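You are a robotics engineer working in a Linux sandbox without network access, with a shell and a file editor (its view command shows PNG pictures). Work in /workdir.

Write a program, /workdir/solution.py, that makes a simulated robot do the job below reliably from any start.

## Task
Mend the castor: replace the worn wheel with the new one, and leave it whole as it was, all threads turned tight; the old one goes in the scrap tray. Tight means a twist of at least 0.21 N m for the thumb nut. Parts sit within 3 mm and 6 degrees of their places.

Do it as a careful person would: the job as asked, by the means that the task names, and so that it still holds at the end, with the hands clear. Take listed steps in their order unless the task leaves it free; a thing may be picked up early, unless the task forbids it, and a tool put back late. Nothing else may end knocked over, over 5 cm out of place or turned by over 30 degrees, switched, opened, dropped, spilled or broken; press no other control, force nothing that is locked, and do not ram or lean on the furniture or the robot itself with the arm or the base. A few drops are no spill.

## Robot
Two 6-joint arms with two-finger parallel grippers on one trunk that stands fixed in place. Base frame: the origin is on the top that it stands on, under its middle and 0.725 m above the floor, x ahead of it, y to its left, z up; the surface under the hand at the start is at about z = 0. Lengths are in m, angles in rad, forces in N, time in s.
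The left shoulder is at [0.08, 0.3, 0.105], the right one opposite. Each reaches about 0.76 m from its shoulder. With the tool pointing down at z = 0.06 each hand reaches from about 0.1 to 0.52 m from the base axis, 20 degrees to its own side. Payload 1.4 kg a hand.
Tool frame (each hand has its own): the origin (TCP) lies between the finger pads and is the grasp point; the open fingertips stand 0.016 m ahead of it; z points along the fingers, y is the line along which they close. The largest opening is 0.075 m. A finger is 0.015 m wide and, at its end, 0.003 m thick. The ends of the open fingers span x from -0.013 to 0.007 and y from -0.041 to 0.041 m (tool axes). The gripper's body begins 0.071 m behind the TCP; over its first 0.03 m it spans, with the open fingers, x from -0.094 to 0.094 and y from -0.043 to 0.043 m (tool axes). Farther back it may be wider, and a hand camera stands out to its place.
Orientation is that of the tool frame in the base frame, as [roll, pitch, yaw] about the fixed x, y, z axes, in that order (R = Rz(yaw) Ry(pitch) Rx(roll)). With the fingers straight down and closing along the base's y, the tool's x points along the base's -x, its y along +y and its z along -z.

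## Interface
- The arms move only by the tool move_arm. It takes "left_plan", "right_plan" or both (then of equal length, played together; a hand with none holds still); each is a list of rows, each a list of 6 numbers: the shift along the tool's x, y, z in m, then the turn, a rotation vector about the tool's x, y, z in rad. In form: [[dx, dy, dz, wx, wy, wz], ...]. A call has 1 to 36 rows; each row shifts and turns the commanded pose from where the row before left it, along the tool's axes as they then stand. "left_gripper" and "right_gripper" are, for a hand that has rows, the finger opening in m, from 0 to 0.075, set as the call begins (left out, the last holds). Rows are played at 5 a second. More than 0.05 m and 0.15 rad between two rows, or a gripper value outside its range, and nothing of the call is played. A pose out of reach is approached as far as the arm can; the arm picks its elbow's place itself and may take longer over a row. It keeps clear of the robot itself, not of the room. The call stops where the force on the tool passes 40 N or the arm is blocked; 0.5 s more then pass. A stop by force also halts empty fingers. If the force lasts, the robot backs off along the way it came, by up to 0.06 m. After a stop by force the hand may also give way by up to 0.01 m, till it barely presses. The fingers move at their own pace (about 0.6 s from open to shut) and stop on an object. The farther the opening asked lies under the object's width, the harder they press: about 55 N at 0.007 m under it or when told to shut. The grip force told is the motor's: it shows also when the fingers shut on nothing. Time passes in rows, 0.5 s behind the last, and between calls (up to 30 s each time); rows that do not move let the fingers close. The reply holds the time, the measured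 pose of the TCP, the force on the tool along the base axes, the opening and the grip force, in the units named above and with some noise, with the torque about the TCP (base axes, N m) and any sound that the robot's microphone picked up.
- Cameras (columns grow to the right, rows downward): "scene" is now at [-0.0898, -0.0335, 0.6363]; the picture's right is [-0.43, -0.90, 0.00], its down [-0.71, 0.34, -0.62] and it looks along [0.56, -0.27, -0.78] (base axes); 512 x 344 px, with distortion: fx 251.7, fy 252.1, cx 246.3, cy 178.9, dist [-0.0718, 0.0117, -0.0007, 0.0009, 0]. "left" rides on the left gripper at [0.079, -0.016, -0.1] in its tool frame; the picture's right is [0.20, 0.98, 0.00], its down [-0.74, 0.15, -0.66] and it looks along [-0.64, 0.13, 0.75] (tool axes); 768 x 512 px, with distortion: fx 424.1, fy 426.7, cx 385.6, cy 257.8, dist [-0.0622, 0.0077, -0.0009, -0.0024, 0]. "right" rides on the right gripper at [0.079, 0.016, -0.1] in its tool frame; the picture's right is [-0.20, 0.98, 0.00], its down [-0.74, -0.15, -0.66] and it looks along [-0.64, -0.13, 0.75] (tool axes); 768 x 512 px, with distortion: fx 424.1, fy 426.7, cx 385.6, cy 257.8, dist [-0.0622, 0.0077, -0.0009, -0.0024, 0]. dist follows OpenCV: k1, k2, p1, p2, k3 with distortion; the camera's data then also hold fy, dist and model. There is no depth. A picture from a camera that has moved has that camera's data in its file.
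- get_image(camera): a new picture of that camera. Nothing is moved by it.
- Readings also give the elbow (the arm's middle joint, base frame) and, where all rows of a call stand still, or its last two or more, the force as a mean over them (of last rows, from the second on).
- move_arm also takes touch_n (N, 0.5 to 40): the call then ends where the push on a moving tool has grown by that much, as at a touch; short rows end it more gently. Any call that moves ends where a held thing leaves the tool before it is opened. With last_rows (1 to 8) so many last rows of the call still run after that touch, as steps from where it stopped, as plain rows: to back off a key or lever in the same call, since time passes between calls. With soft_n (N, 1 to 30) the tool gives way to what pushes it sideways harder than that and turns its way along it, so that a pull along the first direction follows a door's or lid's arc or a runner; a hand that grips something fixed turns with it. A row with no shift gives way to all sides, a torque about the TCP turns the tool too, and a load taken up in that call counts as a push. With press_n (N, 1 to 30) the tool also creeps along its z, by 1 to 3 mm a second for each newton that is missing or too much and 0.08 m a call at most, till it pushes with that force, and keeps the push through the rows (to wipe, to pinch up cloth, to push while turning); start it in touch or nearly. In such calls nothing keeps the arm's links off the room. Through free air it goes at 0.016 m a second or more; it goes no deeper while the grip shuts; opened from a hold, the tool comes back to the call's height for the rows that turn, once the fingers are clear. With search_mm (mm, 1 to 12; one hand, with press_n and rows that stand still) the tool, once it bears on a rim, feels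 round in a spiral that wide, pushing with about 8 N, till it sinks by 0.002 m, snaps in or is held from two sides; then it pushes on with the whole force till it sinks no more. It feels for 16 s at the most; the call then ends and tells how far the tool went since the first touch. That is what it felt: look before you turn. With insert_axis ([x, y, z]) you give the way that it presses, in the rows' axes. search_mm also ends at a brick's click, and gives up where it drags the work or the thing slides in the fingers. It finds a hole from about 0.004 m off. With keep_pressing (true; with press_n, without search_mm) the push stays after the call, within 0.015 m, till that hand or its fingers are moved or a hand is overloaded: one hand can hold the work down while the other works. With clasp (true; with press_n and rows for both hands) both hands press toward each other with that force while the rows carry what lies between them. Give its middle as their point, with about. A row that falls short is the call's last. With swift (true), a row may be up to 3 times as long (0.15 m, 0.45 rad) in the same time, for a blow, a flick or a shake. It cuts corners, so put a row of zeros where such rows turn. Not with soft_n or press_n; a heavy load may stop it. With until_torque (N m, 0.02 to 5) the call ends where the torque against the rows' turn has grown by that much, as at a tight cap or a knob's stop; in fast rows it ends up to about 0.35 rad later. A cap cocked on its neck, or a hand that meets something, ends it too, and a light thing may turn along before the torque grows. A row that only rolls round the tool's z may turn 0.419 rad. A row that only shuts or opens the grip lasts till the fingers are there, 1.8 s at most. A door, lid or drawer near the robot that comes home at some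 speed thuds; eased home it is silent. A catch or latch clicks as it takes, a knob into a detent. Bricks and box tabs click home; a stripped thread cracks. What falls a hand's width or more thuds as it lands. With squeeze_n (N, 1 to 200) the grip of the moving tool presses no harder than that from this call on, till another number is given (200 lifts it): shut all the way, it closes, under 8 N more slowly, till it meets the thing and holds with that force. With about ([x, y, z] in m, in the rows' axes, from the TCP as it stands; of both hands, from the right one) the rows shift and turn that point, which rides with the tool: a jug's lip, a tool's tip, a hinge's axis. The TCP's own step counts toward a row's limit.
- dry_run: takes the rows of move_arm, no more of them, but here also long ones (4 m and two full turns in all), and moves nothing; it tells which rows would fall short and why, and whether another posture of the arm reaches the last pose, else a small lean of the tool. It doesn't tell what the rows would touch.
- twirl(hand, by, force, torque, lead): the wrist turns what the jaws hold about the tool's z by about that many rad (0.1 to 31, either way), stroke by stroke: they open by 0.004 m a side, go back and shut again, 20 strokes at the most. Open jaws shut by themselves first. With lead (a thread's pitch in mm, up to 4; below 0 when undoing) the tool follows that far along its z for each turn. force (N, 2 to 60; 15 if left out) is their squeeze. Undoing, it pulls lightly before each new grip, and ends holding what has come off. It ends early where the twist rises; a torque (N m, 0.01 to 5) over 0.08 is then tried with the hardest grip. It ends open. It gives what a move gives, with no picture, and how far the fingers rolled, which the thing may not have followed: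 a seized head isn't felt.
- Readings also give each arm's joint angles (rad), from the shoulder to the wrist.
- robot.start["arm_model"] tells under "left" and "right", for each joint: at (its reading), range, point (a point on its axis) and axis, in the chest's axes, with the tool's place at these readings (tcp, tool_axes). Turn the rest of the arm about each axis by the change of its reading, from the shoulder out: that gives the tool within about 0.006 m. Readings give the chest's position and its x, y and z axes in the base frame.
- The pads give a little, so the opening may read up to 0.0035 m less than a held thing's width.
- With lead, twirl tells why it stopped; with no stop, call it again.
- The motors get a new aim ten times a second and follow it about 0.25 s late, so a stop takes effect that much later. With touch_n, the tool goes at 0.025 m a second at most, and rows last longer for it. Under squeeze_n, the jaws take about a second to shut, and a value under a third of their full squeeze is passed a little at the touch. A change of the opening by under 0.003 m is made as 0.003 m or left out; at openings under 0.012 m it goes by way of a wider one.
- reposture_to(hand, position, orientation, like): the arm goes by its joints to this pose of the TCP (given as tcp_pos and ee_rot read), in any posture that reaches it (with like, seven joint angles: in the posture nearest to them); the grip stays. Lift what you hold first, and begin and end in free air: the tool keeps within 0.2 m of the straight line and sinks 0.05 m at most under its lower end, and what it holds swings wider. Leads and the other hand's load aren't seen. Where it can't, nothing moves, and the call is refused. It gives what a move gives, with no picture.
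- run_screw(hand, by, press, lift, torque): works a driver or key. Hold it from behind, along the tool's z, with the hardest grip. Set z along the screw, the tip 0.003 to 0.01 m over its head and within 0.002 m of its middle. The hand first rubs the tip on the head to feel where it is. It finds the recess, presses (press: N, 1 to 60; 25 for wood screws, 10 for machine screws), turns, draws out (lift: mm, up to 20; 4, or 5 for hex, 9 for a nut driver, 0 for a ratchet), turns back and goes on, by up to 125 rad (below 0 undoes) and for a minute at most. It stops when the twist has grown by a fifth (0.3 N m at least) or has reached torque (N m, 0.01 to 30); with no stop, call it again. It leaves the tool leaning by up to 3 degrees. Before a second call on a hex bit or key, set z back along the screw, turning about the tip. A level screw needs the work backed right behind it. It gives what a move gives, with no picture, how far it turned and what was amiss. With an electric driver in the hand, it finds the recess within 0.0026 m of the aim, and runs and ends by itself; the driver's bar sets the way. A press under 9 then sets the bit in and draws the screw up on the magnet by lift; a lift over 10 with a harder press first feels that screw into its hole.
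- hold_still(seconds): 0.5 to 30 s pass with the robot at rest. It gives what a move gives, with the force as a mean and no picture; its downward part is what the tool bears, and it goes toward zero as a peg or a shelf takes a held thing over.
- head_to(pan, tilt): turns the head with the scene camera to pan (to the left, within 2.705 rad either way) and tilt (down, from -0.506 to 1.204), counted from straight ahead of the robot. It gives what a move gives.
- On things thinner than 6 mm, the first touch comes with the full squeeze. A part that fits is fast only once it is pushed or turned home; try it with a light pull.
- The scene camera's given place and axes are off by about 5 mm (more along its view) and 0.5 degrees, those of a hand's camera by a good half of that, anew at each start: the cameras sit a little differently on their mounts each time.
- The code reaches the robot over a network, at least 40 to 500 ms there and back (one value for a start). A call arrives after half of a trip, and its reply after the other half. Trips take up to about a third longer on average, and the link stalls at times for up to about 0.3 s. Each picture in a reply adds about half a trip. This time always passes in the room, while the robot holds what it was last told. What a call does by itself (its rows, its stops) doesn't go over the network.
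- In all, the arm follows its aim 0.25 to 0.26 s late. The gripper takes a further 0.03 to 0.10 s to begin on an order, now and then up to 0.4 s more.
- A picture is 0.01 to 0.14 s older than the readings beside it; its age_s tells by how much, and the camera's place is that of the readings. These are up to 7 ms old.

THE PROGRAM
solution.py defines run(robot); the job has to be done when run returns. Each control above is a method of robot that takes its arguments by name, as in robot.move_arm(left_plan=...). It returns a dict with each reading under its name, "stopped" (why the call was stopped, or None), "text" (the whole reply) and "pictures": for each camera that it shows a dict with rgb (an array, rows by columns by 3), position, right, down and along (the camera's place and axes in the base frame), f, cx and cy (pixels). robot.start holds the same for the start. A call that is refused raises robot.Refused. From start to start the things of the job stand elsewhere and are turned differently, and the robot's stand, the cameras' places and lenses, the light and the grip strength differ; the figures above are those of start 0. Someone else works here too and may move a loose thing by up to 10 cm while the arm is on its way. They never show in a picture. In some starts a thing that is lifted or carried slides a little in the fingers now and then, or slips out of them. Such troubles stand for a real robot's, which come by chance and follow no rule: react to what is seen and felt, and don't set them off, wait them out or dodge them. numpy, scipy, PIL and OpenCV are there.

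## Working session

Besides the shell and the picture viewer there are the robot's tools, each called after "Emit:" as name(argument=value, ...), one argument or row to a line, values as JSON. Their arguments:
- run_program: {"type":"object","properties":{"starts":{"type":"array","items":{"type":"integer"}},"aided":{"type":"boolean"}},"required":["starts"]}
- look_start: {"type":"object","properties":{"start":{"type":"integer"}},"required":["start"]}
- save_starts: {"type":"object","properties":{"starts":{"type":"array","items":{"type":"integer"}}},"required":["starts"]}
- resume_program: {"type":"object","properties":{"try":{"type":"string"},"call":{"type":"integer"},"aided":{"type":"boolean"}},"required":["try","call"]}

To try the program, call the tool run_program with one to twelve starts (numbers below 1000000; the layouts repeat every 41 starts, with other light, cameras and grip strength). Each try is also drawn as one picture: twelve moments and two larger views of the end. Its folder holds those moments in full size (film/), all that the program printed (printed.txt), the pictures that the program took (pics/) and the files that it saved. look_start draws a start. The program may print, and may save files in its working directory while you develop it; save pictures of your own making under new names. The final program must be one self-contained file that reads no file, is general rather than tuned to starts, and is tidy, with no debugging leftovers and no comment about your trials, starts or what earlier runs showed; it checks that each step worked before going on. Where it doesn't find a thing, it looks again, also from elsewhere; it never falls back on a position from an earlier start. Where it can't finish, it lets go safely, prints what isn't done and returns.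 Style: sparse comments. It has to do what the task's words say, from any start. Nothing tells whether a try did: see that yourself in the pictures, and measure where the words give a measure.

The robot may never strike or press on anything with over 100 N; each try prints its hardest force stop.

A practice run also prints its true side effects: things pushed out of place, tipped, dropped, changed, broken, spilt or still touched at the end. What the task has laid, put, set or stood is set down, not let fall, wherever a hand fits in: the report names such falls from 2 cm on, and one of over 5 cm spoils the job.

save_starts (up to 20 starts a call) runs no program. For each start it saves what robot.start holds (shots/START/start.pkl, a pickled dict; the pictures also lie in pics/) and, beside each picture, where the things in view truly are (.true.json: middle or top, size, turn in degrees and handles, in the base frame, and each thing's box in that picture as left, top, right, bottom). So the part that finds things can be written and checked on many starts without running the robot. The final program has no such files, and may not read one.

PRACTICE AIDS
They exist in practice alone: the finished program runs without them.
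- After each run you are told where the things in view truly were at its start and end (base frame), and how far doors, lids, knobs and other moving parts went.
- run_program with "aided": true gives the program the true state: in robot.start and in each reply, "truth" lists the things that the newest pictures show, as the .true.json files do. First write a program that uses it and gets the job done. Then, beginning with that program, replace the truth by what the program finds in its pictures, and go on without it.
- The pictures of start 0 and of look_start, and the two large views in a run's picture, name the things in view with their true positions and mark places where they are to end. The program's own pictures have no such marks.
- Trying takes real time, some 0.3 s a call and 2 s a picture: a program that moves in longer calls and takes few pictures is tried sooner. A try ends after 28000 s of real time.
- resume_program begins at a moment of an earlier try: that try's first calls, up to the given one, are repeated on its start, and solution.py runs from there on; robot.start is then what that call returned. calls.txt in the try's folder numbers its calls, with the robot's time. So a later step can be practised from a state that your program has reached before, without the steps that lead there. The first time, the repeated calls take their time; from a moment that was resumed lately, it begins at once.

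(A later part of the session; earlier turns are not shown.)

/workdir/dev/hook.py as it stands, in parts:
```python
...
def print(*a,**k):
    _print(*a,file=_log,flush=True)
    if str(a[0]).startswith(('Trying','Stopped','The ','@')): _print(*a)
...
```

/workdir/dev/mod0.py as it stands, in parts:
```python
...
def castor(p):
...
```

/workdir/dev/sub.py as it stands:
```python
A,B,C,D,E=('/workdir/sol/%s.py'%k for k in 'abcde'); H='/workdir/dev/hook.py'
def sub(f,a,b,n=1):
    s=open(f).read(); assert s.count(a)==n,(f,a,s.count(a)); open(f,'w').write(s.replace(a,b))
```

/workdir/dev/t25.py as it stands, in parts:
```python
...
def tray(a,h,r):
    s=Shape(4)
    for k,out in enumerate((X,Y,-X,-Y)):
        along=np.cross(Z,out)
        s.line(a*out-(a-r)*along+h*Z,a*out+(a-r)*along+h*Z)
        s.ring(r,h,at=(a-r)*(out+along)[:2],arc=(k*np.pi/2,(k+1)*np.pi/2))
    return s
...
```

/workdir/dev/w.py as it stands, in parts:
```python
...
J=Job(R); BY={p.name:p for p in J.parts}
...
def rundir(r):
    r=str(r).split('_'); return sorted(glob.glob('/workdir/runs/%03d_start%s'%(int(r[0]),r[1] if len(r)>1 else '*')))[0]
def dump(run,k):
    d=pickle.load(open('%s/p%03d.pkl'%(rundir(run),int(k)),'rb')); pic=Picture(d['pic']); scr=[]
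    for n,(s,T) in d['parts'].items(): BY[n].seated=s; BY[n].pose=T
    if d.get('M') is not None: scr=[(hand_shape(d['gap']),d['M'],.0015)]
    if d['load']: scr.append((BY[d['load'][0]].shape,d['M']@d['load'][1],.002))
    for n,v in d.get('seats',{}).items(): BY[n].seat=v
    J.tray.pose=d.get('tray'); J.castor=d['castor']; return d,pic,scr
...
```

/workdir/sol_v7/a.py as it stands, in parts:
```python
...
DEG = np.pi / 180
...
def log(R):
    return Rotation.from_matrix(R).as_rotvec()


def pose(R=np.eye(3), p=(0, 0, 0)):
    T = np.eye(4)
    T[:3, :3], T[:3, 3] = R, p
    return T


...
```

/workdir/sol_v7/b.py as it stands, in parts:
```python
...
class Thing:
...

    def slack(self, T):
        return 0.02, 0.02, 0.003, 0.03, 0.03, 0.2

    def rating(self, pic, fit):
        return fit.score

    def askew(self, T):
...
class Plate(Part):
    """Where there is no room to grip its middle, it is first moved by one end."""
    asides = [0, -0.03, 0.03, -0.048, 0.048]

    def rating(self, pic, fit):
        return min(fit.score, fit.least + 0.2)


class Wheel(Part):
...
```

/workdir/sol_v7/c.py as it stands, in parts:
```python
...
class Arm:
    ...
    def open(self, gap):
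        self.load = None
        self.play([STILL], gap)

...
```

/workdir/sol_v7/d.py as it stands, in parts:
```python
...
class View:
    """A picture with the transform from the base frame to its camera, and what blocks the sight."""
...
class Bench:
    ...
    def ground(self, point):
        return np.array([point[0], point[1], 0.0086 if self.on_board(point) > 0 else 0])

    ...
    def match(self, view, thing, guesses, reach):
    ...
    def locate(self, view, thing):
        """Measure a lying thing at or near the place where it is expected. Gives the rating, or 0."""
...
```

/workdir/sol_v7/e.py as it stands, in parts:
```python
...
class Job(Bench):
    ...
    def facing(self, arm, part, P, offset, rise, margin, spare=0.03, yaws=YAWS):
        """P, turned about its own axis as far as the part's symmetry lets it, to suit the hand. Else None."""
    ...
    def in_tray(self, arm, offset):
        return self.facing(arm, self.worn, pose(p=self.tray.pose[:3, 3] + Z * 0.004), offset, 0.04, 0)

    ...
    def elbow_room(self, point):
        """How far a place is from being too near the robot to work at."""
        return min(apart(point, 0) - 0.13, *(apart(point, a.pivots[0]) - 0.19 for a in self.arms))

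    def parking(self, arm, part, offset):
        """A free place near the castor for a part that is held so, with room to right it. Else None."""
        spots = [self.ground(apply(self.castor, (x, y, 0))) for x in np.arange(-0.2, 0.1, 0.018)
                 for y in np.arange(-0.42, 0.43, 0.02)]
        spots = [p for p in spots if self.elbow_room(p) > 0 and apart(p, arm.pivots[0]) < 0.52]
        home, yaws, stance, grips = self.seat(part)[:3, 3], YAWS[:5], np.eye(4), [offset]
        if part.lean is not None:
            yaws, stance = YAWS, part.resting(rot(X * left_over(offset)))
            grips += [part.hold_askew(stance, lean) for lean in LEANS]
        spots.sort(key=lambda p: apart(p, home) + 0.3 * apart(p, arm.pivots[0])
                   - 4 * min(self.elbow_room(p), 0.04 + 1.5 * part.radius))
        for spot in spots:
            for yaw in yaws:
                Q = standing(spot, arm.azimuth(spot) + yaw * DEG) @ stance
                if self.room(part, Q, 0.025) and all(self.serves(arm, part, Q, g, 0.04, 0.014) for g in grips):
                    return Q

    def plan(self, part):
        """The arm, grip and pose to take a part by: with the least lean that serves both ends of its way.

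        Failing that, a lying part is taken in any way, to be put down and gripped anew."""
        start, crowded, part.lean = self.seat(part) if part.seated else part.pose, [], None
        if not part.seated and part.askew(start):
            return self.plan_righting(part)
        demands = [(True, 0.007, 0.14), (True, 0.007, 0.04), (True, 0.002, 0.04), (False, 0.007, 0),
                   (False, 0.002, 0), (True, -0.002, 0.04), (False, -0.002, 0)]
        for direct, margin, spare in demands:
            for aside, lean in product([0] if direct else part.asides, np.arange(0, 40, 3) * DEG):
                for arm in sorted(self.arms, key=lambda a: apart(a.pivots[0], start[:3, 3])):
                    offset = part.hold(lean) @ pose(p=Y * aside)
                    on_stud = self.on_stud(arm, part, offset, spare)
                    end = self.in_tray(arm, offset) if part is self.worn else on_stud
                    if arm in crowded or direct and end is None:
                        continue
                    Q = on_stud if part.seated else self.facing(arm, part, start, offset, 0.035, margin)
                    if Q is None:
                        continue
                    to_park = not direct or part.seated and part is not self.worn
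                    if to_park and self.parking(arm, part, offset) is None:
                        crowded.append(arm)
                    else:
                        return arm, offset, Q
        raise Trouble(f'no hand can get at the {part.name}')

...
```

View /workdir/runs/058_start178/film.png

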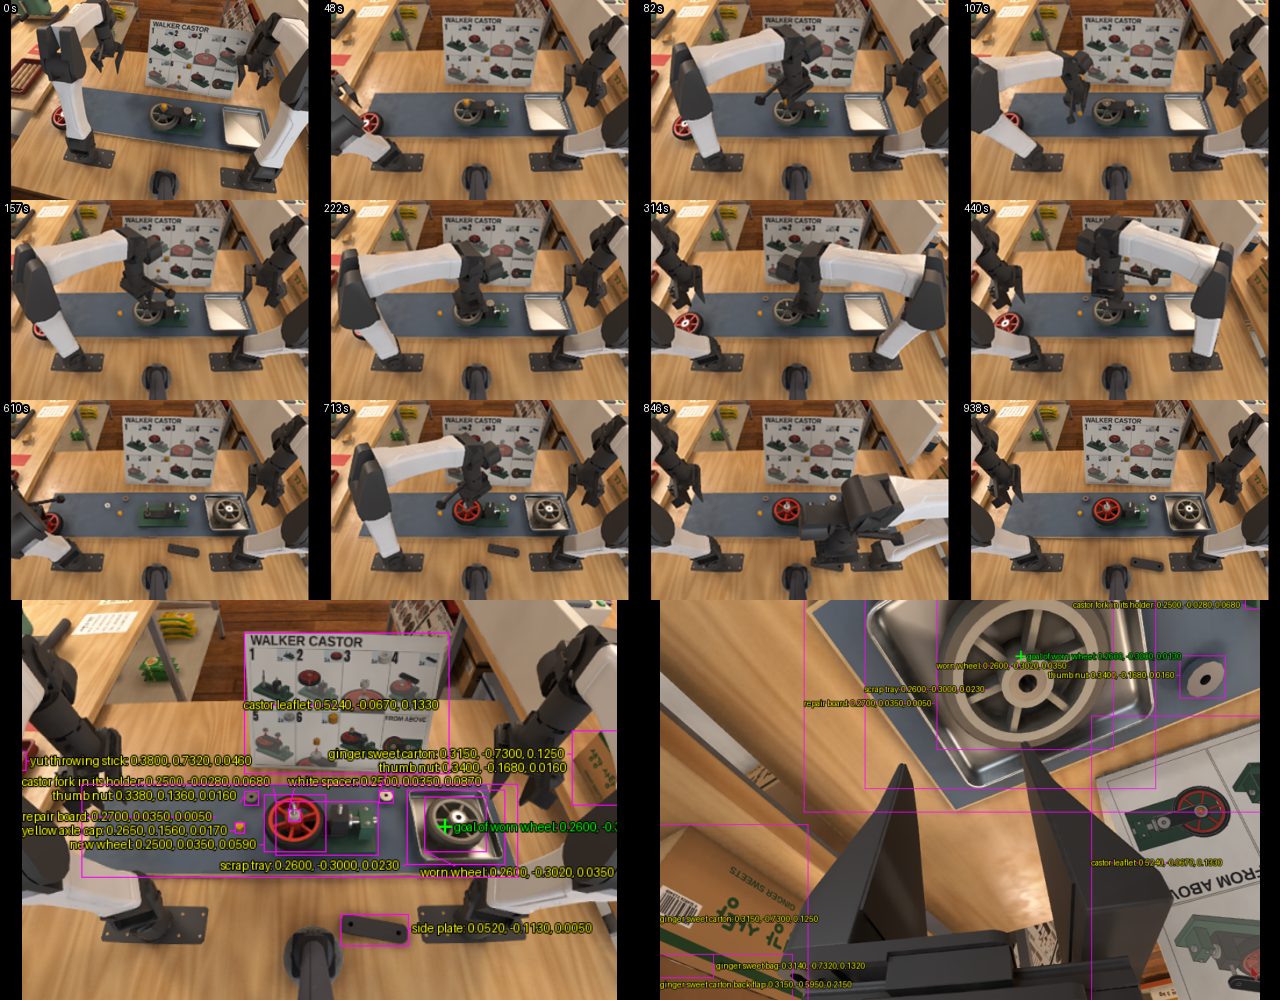

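```bash
cd /workdir && for d in runs/058_* runs/051_*; do echo -n "${d##*t} "; grep "scrap tray [0N]" $d/log.txt | sed -E 's/ +/ /g; s/.*(loc|search) scrap tray//; s/ hd.*//; s/\[ /[/g; s/ at//; s/ ax//' | head -4 | tr '\n' '|'; echo; done; grep -n "^L.\b\|tray" runs/058_start158/log.txt | head -14 | cut -c1-110; python3 dev/w.py 58_158 2 0.8 - 1 7 37
```

```text
156  0.91/135 [11.7 -334.1 7.5] [0. 0. 1.]| 0.92/82 [13.4 -334.9 9.6] [0. 0.01 1. ]| 0.93/85 [17.8 -336.2 5.6] [0.01 0.01 1. ]| 0.94/83 [14.5 -335.8 5.6] [0. 0. 1.]|
157  0.84/126 [9.8 -331.7 12.6] [-0.04 -0.02 1. ]| 0.89/103 [9.3 -332.5 9.8] [0.02 0.02 1. ]| 0.88/97 [8.5 -333.5 8.6] [0.02 0.02 1. ]| 0.91/99 [9.7 -333.6 9.1] [0.02 0.02 1. ]|
158  0.79/112 [10.3 -326.5 6.6] [-0.04 -0.1 0.99]| 0.75/87 [7.5 -328.1 2.5] [0.01 -0.13 0.99]| 0.74/84 [10.7 -329.8 -3.8] [0.01 -0.17 0.99]| 0.75/86 [8.4 -329. -3.8] [0.01 -0.17 0.98]|
159  0.82/121 [10.3 -331.9 11.9] [-0.05 -0.02 1. ]| 0.91/104 [9.5 -334.1 11.5] [0. 0.01 1. ]| 0.93/92 [9.6 -334.2 10.8] [0.01 0.01 1. ]| 0.91/88 [9.3 -334.3 11.6] [0.01 0.02 1. ]|
160  0.89/133 [6.7 -332.2 11.5] [-0.05 -0.02 1. ]| 0.86/84 [2.4 -335.3 11.6] [0.01 0.02 1. ]| 0.90/86 [3.2 -335.3 11.3] [0.01 0.02 1. ]| 0.90/86 [4.7 -335.7 9.9] [0.01 0.03 1. ]|
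161  0.77/115 [11.5 -333.7 9.9] [-0.03 -0.01 1. ]| 0.88/99 [9.4 -335. 10.8] [0.01 0. 1. ]| 0.82/86 [7.1 -334.6 12. ] [0.04 0.02 1. ]| 0.85/92 [8.3 -333.1 10.3] [0.01 0.01 1. ]|
162  0.75/109 [9.8 -334.3 9.5] [-0.03 -0.01 1. ]| 0.82/96 [6.5 -332.7 14.2] [0.01 0.02 1. ]| 0.84/93 [5.4 -332.5 13.1] [0.02 0.02 1. ]| 0.90/98 [7.8 -334.4 7.1] [0.02 0.01 1. ]|
163  0.90/135 [9.5 -332.8 11.1] [-0.05 -0.02 1. ]| 0.93/76 [5.8 -336.1 12. ] [0.01 0.02 1. ]| 0.90/78 [8.6 -336.2 5. ] [0.01 0. 1. ]| 0.93/82 [8.7 -336. 4.4] [0. 0.01 1. ]|
165  0.90/136 [14.9 -332.6 11. ] [-0.04 -0.02 1. ]| 0.86/75 [10.3 -335.5 11.9] [0. 0. 1.]| 0.93/76 [13.5 -337.5 10.5] [0. 0. 1.]| 0.93/79 [16.5 -337.1 5.6] [0.01 0.01 1. ]|
168  0.84/126 [9.5 -334.6 8.5] [-0.02 -0.01 1. ]| 0.93/100 [5.1 -334.2 8.4] [0. 0.01 1. ]| 0.95/97 [6.4 -334.5 8.9] [0. 0.01 1. ]| 0.96/91 [7.7 -334.7 8. ] [0. 0.01 1. ]|
178  0.90/135 [7.3 -332.6 17.1] [-0.01 0.02 1. ]| 0.90/85 [6.7 -335. 11.5] [0.02 0.02 1. ]| 0.94/85 [8.3 -335.3 9.9] [0.01 0.03 1. ]|
181  0.86/126 [10. -334.3 9.7] [-0.01 0. 1. ]| 0.89/102 [5.3 -332.2 11.6] [0.01 0.01 1. ]| 0.88/95 [3.7 -333.1 10.8] [-0.01 0.01 1. ]| 0.86/93 [5.5 -333.3 10.5] [0. 0.01 1. ]|
132  0.88/131 [10.9 -334.1 8.7] [-0.05 -0.02 1. ]| 0.94/75 [5.5 -335.7 12.7] [-0.01 0.01 1. ]| 0.93/83 [5.9 -336. 12.2] [-0.01 0. 1. ]| 0.95/84 [7.8 -336.7 10.1] [0. 0. 1.]|
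133  0.80/119 [13. -331.5 10.9] [-0.04 -0.02 1. ]| 0.87/93 [12. -333.4 8.8] [0.01 0.02 1. ]| 0.86/80 [7.3 -334.8 10.6] [0.02 0.03 1. ]| 0.95/90 [10.5 -335.7 4.8] [0.02 0.01 1. ]|
134  0.85/128 [8.2 -333.3 10.4] [-0.06 -0.03 1. ]| 0.93/71 [4.6 -335.7 13.1] [-0.01 0. 1. ]| 0.90/65 [4.3 -338.5 10.5] [0. -0.01 1. ]| 0.92/70 [6.2 -339.2 7.2] [0. -0.02 1. ]|
135  0.83/123 [12.1 -334. 9.3] [-0.03 -0.01 1. ]| 0.93/101 [11.4 -332.9 10.8] [0. 0.02 1. ]| 0.92/88 [9.7 -334.7 8.1] [0. 0.01 1. ]| 0.88/84 [11. -333.6 9.8] [-0.03 0.01 1. ]|
136  0.76/111 [11.1 -331.9 11.4] [-0.04 -0.01 1. ]| 0.84/102 [9. -332.1 7.8] [0.02 0.03 1. ]| 0.84/94 [4.9 -331.7 11.4] [0.03 0.03 1. ]| 0.92/107 [7.9 -334.1 5.5] [0.02 0.01 1. ]|
137  0.83/126 [11.3 -334.1 8.9] [-0.04 -0.01 1. ]| 0.90/83 [7.8 -334.5 8.2] [0.02 0.02 1. ]| 0.92/78 [6.1 -336.3 10.3] [0.02 0.03 1. ]| 0.93/81 [8.1 -336.5 10.2] [0.01 0.03 1. ]|
138  0.89/133 [11. -332.8 9.4] [-0.04 -0.02 1. ]| 0.98/78 [6.5 -337. 11.5] [0.01 0.02 1. ]| 0.93/77 [14. -336.4 3.2] [0.01 0.03 1. ]| 0.97/82 [6. -339.4 2.7] [0.01 0.03 1. ]|
139  0.86/128 [10.8 -331.7 10.6] [-0.03 -0.02 1. ]| 0.90/100 [10.8 -333.3 9.7] [0. 0.01 1. ]| 0.92/89 [6.7 -336.6 13.8] [0. 0.03 1. ]| 0.89/83 [9.5 -334. 12.9] [0. 0.02 1. ]|
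140  0.81/119 [14. -333.2 10. ] [-0.04 -0.02 1. ]| 0.92/106 [13.3 -333.2 10.9] [0.01 0.01 1. ]| 0.88/96 [10.1 -333.5 13.1] [0. 0.01 1. ]| 0.87/95 [12.8 -333.4 10.6] [-0.01 0.01 1. ]|
141  0.86/126 [10. -331.7 10.8] [-0.03 -0.02 1. ]| 0.91/104 [7.8 -336.5 10.3] [0.01 0. 1. ]| 0.92/94 [4.1 -336. 10. ] [0.01 0.01 1. ]| 0.94/93 [4.9 -336.4 10.4] [0. 0.01 1. ]|
142  0.72/106 [10.6 -335.4 9.2] [-0.06 0. 1. ]| 0.84/96 [8.9 -334.7 8.7] [-0.01 0. 1. ]| 0.84/90 [8.3 -335.1 7.5] [-0.01 0.01 1. ]| 0.85/88 [9. -334.7 8.2] [-0.01 0.01 1. ]|
143  0.88/130 [9.8 -332.7 10.5] [-0.04 -0.02 1. ]| 0.86/97 [8.3 -333. 9.3] [0.01 0.02 1. ]| 0.90/87 [2.1 -336.2 9. ] [0.02 0.02 1. ]| 0.92/91 [5. -337. 1.2] [0.03 0. 1. ]|
2:  search   scrap tray 0.79/112 at [  10.3 -326.5    6.6] ax [-0.04 -0.1   0.99] hd 91.7
3:L0 l t33 sc 0.72/623 inn [-7.1 -7.3  3.8] 2.8 tcp [-47.5  35.5 214.5]
4:L1 l t38 sc 0.70/619 inn [ 2.5  0.3 -0.2] 0.4 tcp [-28.6  29.1 195.4]
5:L2 l t43 sc 0.70/645 inn [-0.9 -1.2  0.3] 0.3 tcp [-31.9  28.6 195.6]
6:L3 l t47 sc 0.75/174 inn [-1.8 -0.4 -1. ] 0.5 tcp [-112.1  301.   178.9]
8:L4 r t56 sc 0.74/718 inn [ 0.7 -1.3 -0.6] 4.6 tcp [-49.8 -63.3 216.8]
9:L5 r t60 sc 0.74/686 inn [ 0.5 -0.2  0.4] 0.1 tcp [-32.4 -52.4 200.2]
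10:L6 r t64 sc 0.78/653 inn [ 0.6 -1.  -0.2] 0.3 tcp [-33.7 -52.3 199.4]
11:L7 r t70 sc 0.98/71 inn [-1.   1.8 -0.5] 0.5 tcp [ -17.3 -310.6  179.3]
12:  loc   scrap tray 0.75/87 at [   7.5 -328.1    2.5] ax [ 0.01 -0.13  0.99] hd 89.8
17:L8 r t75 sc 0.75/552 inn [ 0.9 -0.4  0. ] 0.3 tcp [  0.4  -0.7 163.7]
18:L9 r t77 sc 0.73/511 inn [ 0.9 -0.9 -0.3] 0.2 tcp [ -0.5  -1.5 142.2]
103:  loc   scrap tray 0.74/84 at [  10.7 -329.8   -3.8] ax [ 0.01 -0.17  0.99] hd 90.0
137:  loc   scrap tray 0.75/86 at [   8.4 -329.    -3.8] ax [ 0.01 -0.17  0.98] hd 90.1
```

View /workdir/pics/m.png

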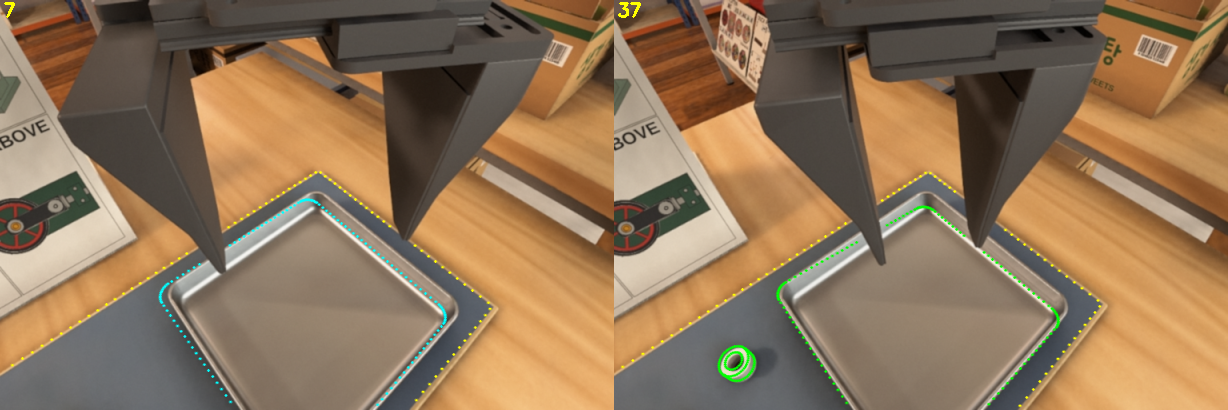

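```bash
cd /workdir/dev && cat > /tmp/p.py <<'EOF'
import sys; sys.path.insert(0,'/workdir/dev')
from sub import *
sub(B,'''    def slack(self, T):
        return 0.02, 0.02, 0.003, 0.03, 0.03, 0.2

    def rating(self, pic, fit):
        return fit.score
''','''    def slack(self, T):
        return 0.02, 0.02, 0.0005, 0.003, 0.003, 0.2

    def rating(self, pic, fit):
        return fit.score
''')
sub(B,'''    asides = [0, -0.03, 0.03, -0.048, 0.048]

''','''    asides = [0, -0.03, 0.03, -0.048, 0.048]

    def slack(self, T):
        return 0.02, 0.02, 0.003, 0.03, 0.03, 0.2

''')
sub(E,'''        return self.facing(arm, self.worn, pose(p=self.tray.pose[:3, 3] + Z * 0.004), offset, 0.04, 0)''',
'''        return self.facing(arm, self.worn, pose(p=self.ground(self.tray.pose[:3, 3]) + Z * 0.004), offset, 0.04, 0)''')
sub(E,'''    def parking(self, arm, part, offset):''','''    def parking(self, arm, part, offset, room=0):''')
sub(E,"if self.elbow_room(p) > 0 and apart","if self.elbow_room(p) > room and apart")
sub(E,'''        demands = [(True, 0.007, 0.14), (True, 0.007, 0.04), (True, 0.002, 0.04), (False, 0.007, 0),
                   (False, 0.002, 0), (True, -0.002, 0.04), (False, -0.002, 0)]
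        for direct, margin, spare in demands:
            for aside, lean in product([0] if direct else part.asides, np.arange(0, 40, 3) * DEG):
''','''        demands = [(True, 0.007, 0.14, 1.5 * part.radius), (True, 0.007, 0.14, 0), (True, 0.007, 0.04, 0),
                   (True, 0.002, 0.04, 0), (False, 0.007, 0, 0), (False, 0.002, 0, 0), (True, -0.002, 0.04, 0),
                   (False, -0.002, 0, 0)]
        for direct, margin, spare, room in demands:
            for aside, lean in product([0] if direct else part.asides, np.arange(0, 25 if room else 40, 3) * DEG):
''')
sub(E,'''                    if arm in crowded or direct and end is None:''','''                    if (arm, room) in crowded or direct and end is None:''')
sub(E,'''                    if to_park and self.parking(arm, part, offset) is None:
                        crowded.append(arm)
''','''                    if to_park and self.parking(arm, part, offset, room) is None:
                        crowded.append((arm, room))
''')
EOF
python3 /tmp/p.py; cat > t49.py <<'EOF'
import sys,re; sys.path.insert(0,'/workdir/dev')
from w import *
np.set_printoptions(suppress=True,precision=0,linewidth=200)
for key in sys.argv[1:]:
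    out=[]; k=0; first=True
    for l in open(rundir(key)+'/log.txt'):
        m=re.match(r'L(\d+) ',l)
        if m: k=m[1]
        if 'loc   scrap tray' in l and len(out)<3:
            d,pic,scr=dump(key,k); v=View(pic,d['T'],scr); J.tray.pose=J.castor@pose(p=[.014,-.329,.0086]); r=J.locate(v,J.tray)
            out.append('%.2f%s'%(r,(J.tray.pose-J.castor)[:3,3]*1e3))
    d=dump(key,0)[0]; print(key,*out,flush=True)
EOF
(python3 t49.py $(for s in 156 157 158 159 160 161 162 163 165 168 178 181; do echo 58_$s; done) > /tmp/a1.txt 2>&1 & python3 t17.py 0 2 1 14 22 3 10 12 4 5 6 17 34 38 37 > /tmp/a2.txt 2>&1; wait); cat /tmp/a1.txt /tmp/a2.txt; ls t*.py | tr '\n' ' '; grep -l "measure_castor" t*.py
```

```text
58_156 0.88[  14. -335.    9.] 0.89[  15. -335.    8.] 0.92[  12. -335.    8.]
58_157 0.79[  10. -334.    8.] 0.72[ -13. -336.    9.] 0.81[  10. -336.    8.]
58_158 0.85[  10. -335.    9.] 0.82[  10. -333.    9.] 0.82[   8. -335.    9.]
58_159 0.77[  12. -336.    9.] 0.79[  10. -335.   10.] 0.86[  11. -334.    8.]
58_160 0.82[   4. -337.    8.] 0.77[   5. -337.    8.] 0.68[   7. -335.    7.]
58_161 0.80[  11. -335.    8.] 0.77[   8. -335.    9.] 0.78[   8. -334.    9.]
58_162 0.80[   7. -334.    9.] 0.80[   5. -334.    8.] 0.91[   6. -334.    8.]
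58_163 0.82[  19. -335.    9.] 0.85[   9. -337.    8.] 0.90[   6. -337.    8.]
58_165 0.86[  13. -335.    9.] 0.81[  -8. -339.    9.] 0.75[  -5. -338.    8.]
58_168 0.93[   5. -334.    8.] 0.94[   6. -335.    9.] 0.94[   8. -335.    8.]
58_178 0.84[   8. -336.    9.] 0.71[   9. -336.    9.]
58_181 0.80[   7. -335.    9.] 0.82[   5. -333.   10.] 0.78[   8. -336.    8.]
0 (0.30,-0.115) new [  8. 157.] | ca:r9(-127,62) ax:r9(90,-201) re:r6(-144,-419) si:r15(-147,199) sp:r9(-58,239) wo:r15 | ne:r15 sp:r9 si:r15 re:r6 ax:r9 ca:r9 13s
2 (0.30,-0.115) new [-38. 155.] | ca:r6(-127,58) ax:r6(70,100) re:r3(85,-198) si:r6(-149,196) sp:r6(71,160) wo:r12 | ne:r12 sp:r6 si:r6 re:r3 ax:r6 ca:r6 8s
1 (0.25,0.035) new [-15. 353.] | ca:l9(14,119) ax:l9(87,102) re:r6(82,-203) si:l12(87,220) sp:l9(38,197) wo:r18 | ne:l15 sp:l9 si:l12 re:r6 ax:l9 ca:l9 7s
14 (0.25,0.035) new [-52. 413.] | ca:l9(11,118) ax:l9(88,99) re:r3(88,-199) si:l12(84,201) sp:l9(53,299) wo:r15 | ne:l15 sp:l9 si:l12 re:r3 ax:l9 ca:l9 9s
22 (0.25,0.035) new [-18. 362.] | ca:l6(13,119) ax:l9(85,101) re:r3(86,-201) si:l12(88,198) sp:l9(73,298) wo:r15 | ne:l12 sp:l9 si:l12 re:r3 ax:l9 ca:l6 8s
3 (0.30,-0.015) new [-43. 396.] | ca:r9(-72,99) ax:r9(1,121) re:r3(87,-198) si:l18(69,119) sp:r9(-129,-80) wo:r15 | ne:l18 sp:r9 si:l18 re:r3 ax:r9 ca:r9 11s
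10 (0.30,-0.015) new [-77. 217.] | ca:r12(-128,-59) ax:r12(-22,118) re:r6(87,-203) si:l15(72,121) sp:r12(-128,96) wo:r18 | ne:l15 sp:l12 si:l15 re:r6 ax:l12 ca:r12 10s
12 (0.30,-0.015) new [-51. 417.] | ca:r9(-74,101) ax:r12(-2,119) re:r6(86,-201) si:l15(68,121) sp:l9(-18,178) wo:r15 | ne:l15 sp:l9 si:l15 re:r6 ax:l12 ca:l9 10s
4 (0.25,-0.015) new [-36. 386.] | ca:r6(-56,98) ax:r6(14,120) re:r0(90,-203) si:l15(86,101) sp:l9(15,180) wo:r12 | ne:l15 sp:l9 si:r9 re:r0 ax:r6 ca:r6 8s
5 (0.30,0.085) new [  2. 428.] | ca:l3(-3,119) ax:l6(71,99) re:l9(-145,1) si:l6(69,198) sp:l3(-4,200) wo:r24 | ne:l9 sp:l3 si:l6 re:l9 ax:l6 ca:l3 7s
6 (0.30,0.085) new [-17. 471.] | ca:l6(-2,122) ax:l6(68,100) re:r9(84,-203) si:l9(68,202) sp:l6(-145,0) wo:r21 | ne:l12 sp:l6 si:l9 re:r9 ax:l6 ca:l6 5s
17 (0.30,-0.065) new [  5. 437.] | ca:r9(-18,120) ax:r9(54,118) re:r6(88,-200) si:l24(56,195) sp:r9(-148,-18) wo:r15 | ne:l21 sp:r9 si:l24 re:r6 ax:r9 ca:r9 8s
34 (0.25,-0.065) new [  2. 434.] | ca:r6(-54,98) ax:r6(16,118) re:r0(88,-198) si:r3(88,99) sp:r6(-17,158) wo:r12 | ne:l18 sp:r6 si:r3 re:r0 ax:r6 ca:r6 9s
38 (0.25,-0.065) new [-46. 408.] | ca:r6(-55,97) ax:r9(15,117) re:r3(90,-197) si:r9(88,99) sp:r6(-18,156) wo:r15 | ne:l18 sp:r6 si:r9 re:r3 ax:r9 ca:r6 8s
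37 (0.30,0.035) new [-47. 340.] | ca:l6(-36,118) ax:l6(33,119) re:r3(87,-200) si:l12(88,158) sp:l6(-1,180) wo:r15 | ne:l12 sp:l6 si:l12 re:r3 ax:l6 ca:l6 5s
t1.py t10.py t11.py t12.py t13.py t14.py t15.py t16.py t17.py t18.py t19.py t2.py t20.py t21.py t22.py t23.py t24.py t25.py t26.py t27.py t28.py t29.py t3.py t30.py t31.py t32.py t33.py t34.py t35.py t36.py t37.py t38.py t39.py t4.py t40.py t41.py t42.py t43.py t44.py t45.py t46.py t47.py t48.py t49.py t5.py t6.py t7.py t8.py t9.py t13.py
t20.py
```

```bash
cd /workdir && ls && ls sol dev && wc -l sol/*.py solution.py && cmp solution.py solution_052.py && cat dev/t49.py && grep -n "slack" sol/*.py
```

```text
dev
mont.py
pics
runs
shots
sol
sol_v1
sol_v2
sol_v3
sol_v4
sol_v5
sol_v6
sol_v7
solution.py
solution_039.py
solution_052.py
solution_v7.py
start0
summ.py
dev:
ba.py
base0.py
base1.py
cl.py
clean.sh
cn.sh
crop.py
ctl.py
drops.pk
e1.py
e10.py
e11.py
e12.py
e13.py
e14.py
e15.py
e16.py
e17.py
e18.py
e19.py
e2.py
e3.py
e4.py
e5.py
e6.py
e7.py
e8.py
e9.py
ev.sh
fpar.pk
he3.pk
hook.py
kin.py
lg.sh
m.py
mk.sh
mod0.py
mod1.py
p1.pk
poses.pk
poses2.pk
poses3.pk
pp.py
slides.py
sub.py
t1.py
t10.py
t11.py
t12.py
t13.py
t14.py
t15.py
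t16.py
t17.py
t18.py
t19.py
t2.py
t20.py
t21.py
t22.py
t23.py
t24.py
t25.py
t26.py
t27.py
t28.py
t29.py
t3.py
t30.py
t30_032.pk
t31.py
t32.py
t33.py
t34.py
t35.py
t36.py
t37.py
t38.py
t39.py
t4.py
t40.py
t41.py
t42.py
t43.py
t44.py
t45.py
t46.py
t47.py
t48.py
t49.py
t5.py
t6.py
t7.py
t8.py
t9.py
v.py
vis.py
w.py
x0.py
z.py

sol:
a.py
b.py
c.py
d.py
e.py
   373 sol/a.py
   242 sol/b.py
   217 sol/c.py
   234 sol/d.py
   652 sol/e.py
  1689 solution.py
  3407 total
import sys,re; sys.path.insert(0,'/workdir/dev')
from w import *
np.set_printoptions(suppress=True,precision=0,linewidth=200)
for key in sys.argv[1:]:
    out=[]; k=0; first=True
    for l in open(rundir(key)+'/log.txt'):
        m=re.match(r'L(\d+) ',l)
        if m: k=m[1]
        if 'loc   scrap tray' in l and len(out)<3:
            d,pic,scr=dump(key,k); v=View(pic,d['T'],scr); J.tray.pose=J.castor@pose(p=[.014,-.329,.0086]); r=J.locate(v,J.tray)
            out.append('%.2f%s'%(r,(J.tray.pose-J.castor)[:3,3]*1e3))
    d=dump(key,0)[0]; print(key,*out,flush=True)
sol/a.py:293:def refine(pic, shape, T, screens, centre, slack, prior=None, axes=None, widest=6):
sol/a.py:294:    """Fit a pose to the edges. slack is the prior's spread along and about the axes, at the centre."""
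sol/a.py:297:    stiffness = basis @ np.diag(1 / np.square(slack)) @ basis.T
sol/b.py:141:    def slack(self, T):
sol/b.py:190:    def slack(self, T):
sol/b.py:219:    def slack(self, T):
sol/b.py:239:    def slack(self, T):
sol/d.py:58:        slack = [0.004] * 3 + [0.003] * 3
sol/d.py:59:        fit = max((refine(pic, shape, S, [], np.zeros(3), slack, told) for _, S in starts),
sol/d.py:80:        slack, axes = [0.01, 0.01, 0.002, 0.005, 0.005, 0.1], pic.pose[:3, :3].T
sol/d.py:81:        fits = [refine(pic, shape, S, [], centre, slack, axes=axes, widest=2.5)
sol/d.py:86:            fit = max((refine(pic, shape, S, [], centre, slack, axes=axes, widest=4) for S in turned),
sol/d.py:111:        axes, slack = T[:3, :3], np.array([0.0004, 0.0004, 0.0004, 0.03, 0.01, 0.01])
sol/d.py:112:        fit = refine(pic, part.shape, T, screens, part.middle, slack, widest=2.5)
sol/d.py:118:        slack[1:4] *= freedom
sol/d.py:120:            other = refine(pic, part.shape, start, screens, part.middle, slack, T, axes, 2.5)
sol/d.py:130:            slack = [0.004] * 3 + [0.015] * 3
sol/d.py:131:            fits.append(refine(pic, shape, T, screens, centre, slack))
sol/d.py:134:                others = [refine(pic, shape, S, screens, centre, slack, T) for _, S in starts]
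sol/d.py:157:            return prior, refine(view.pic, thing.shape, start, screens, thing.middle, thing.slack(prior),
```

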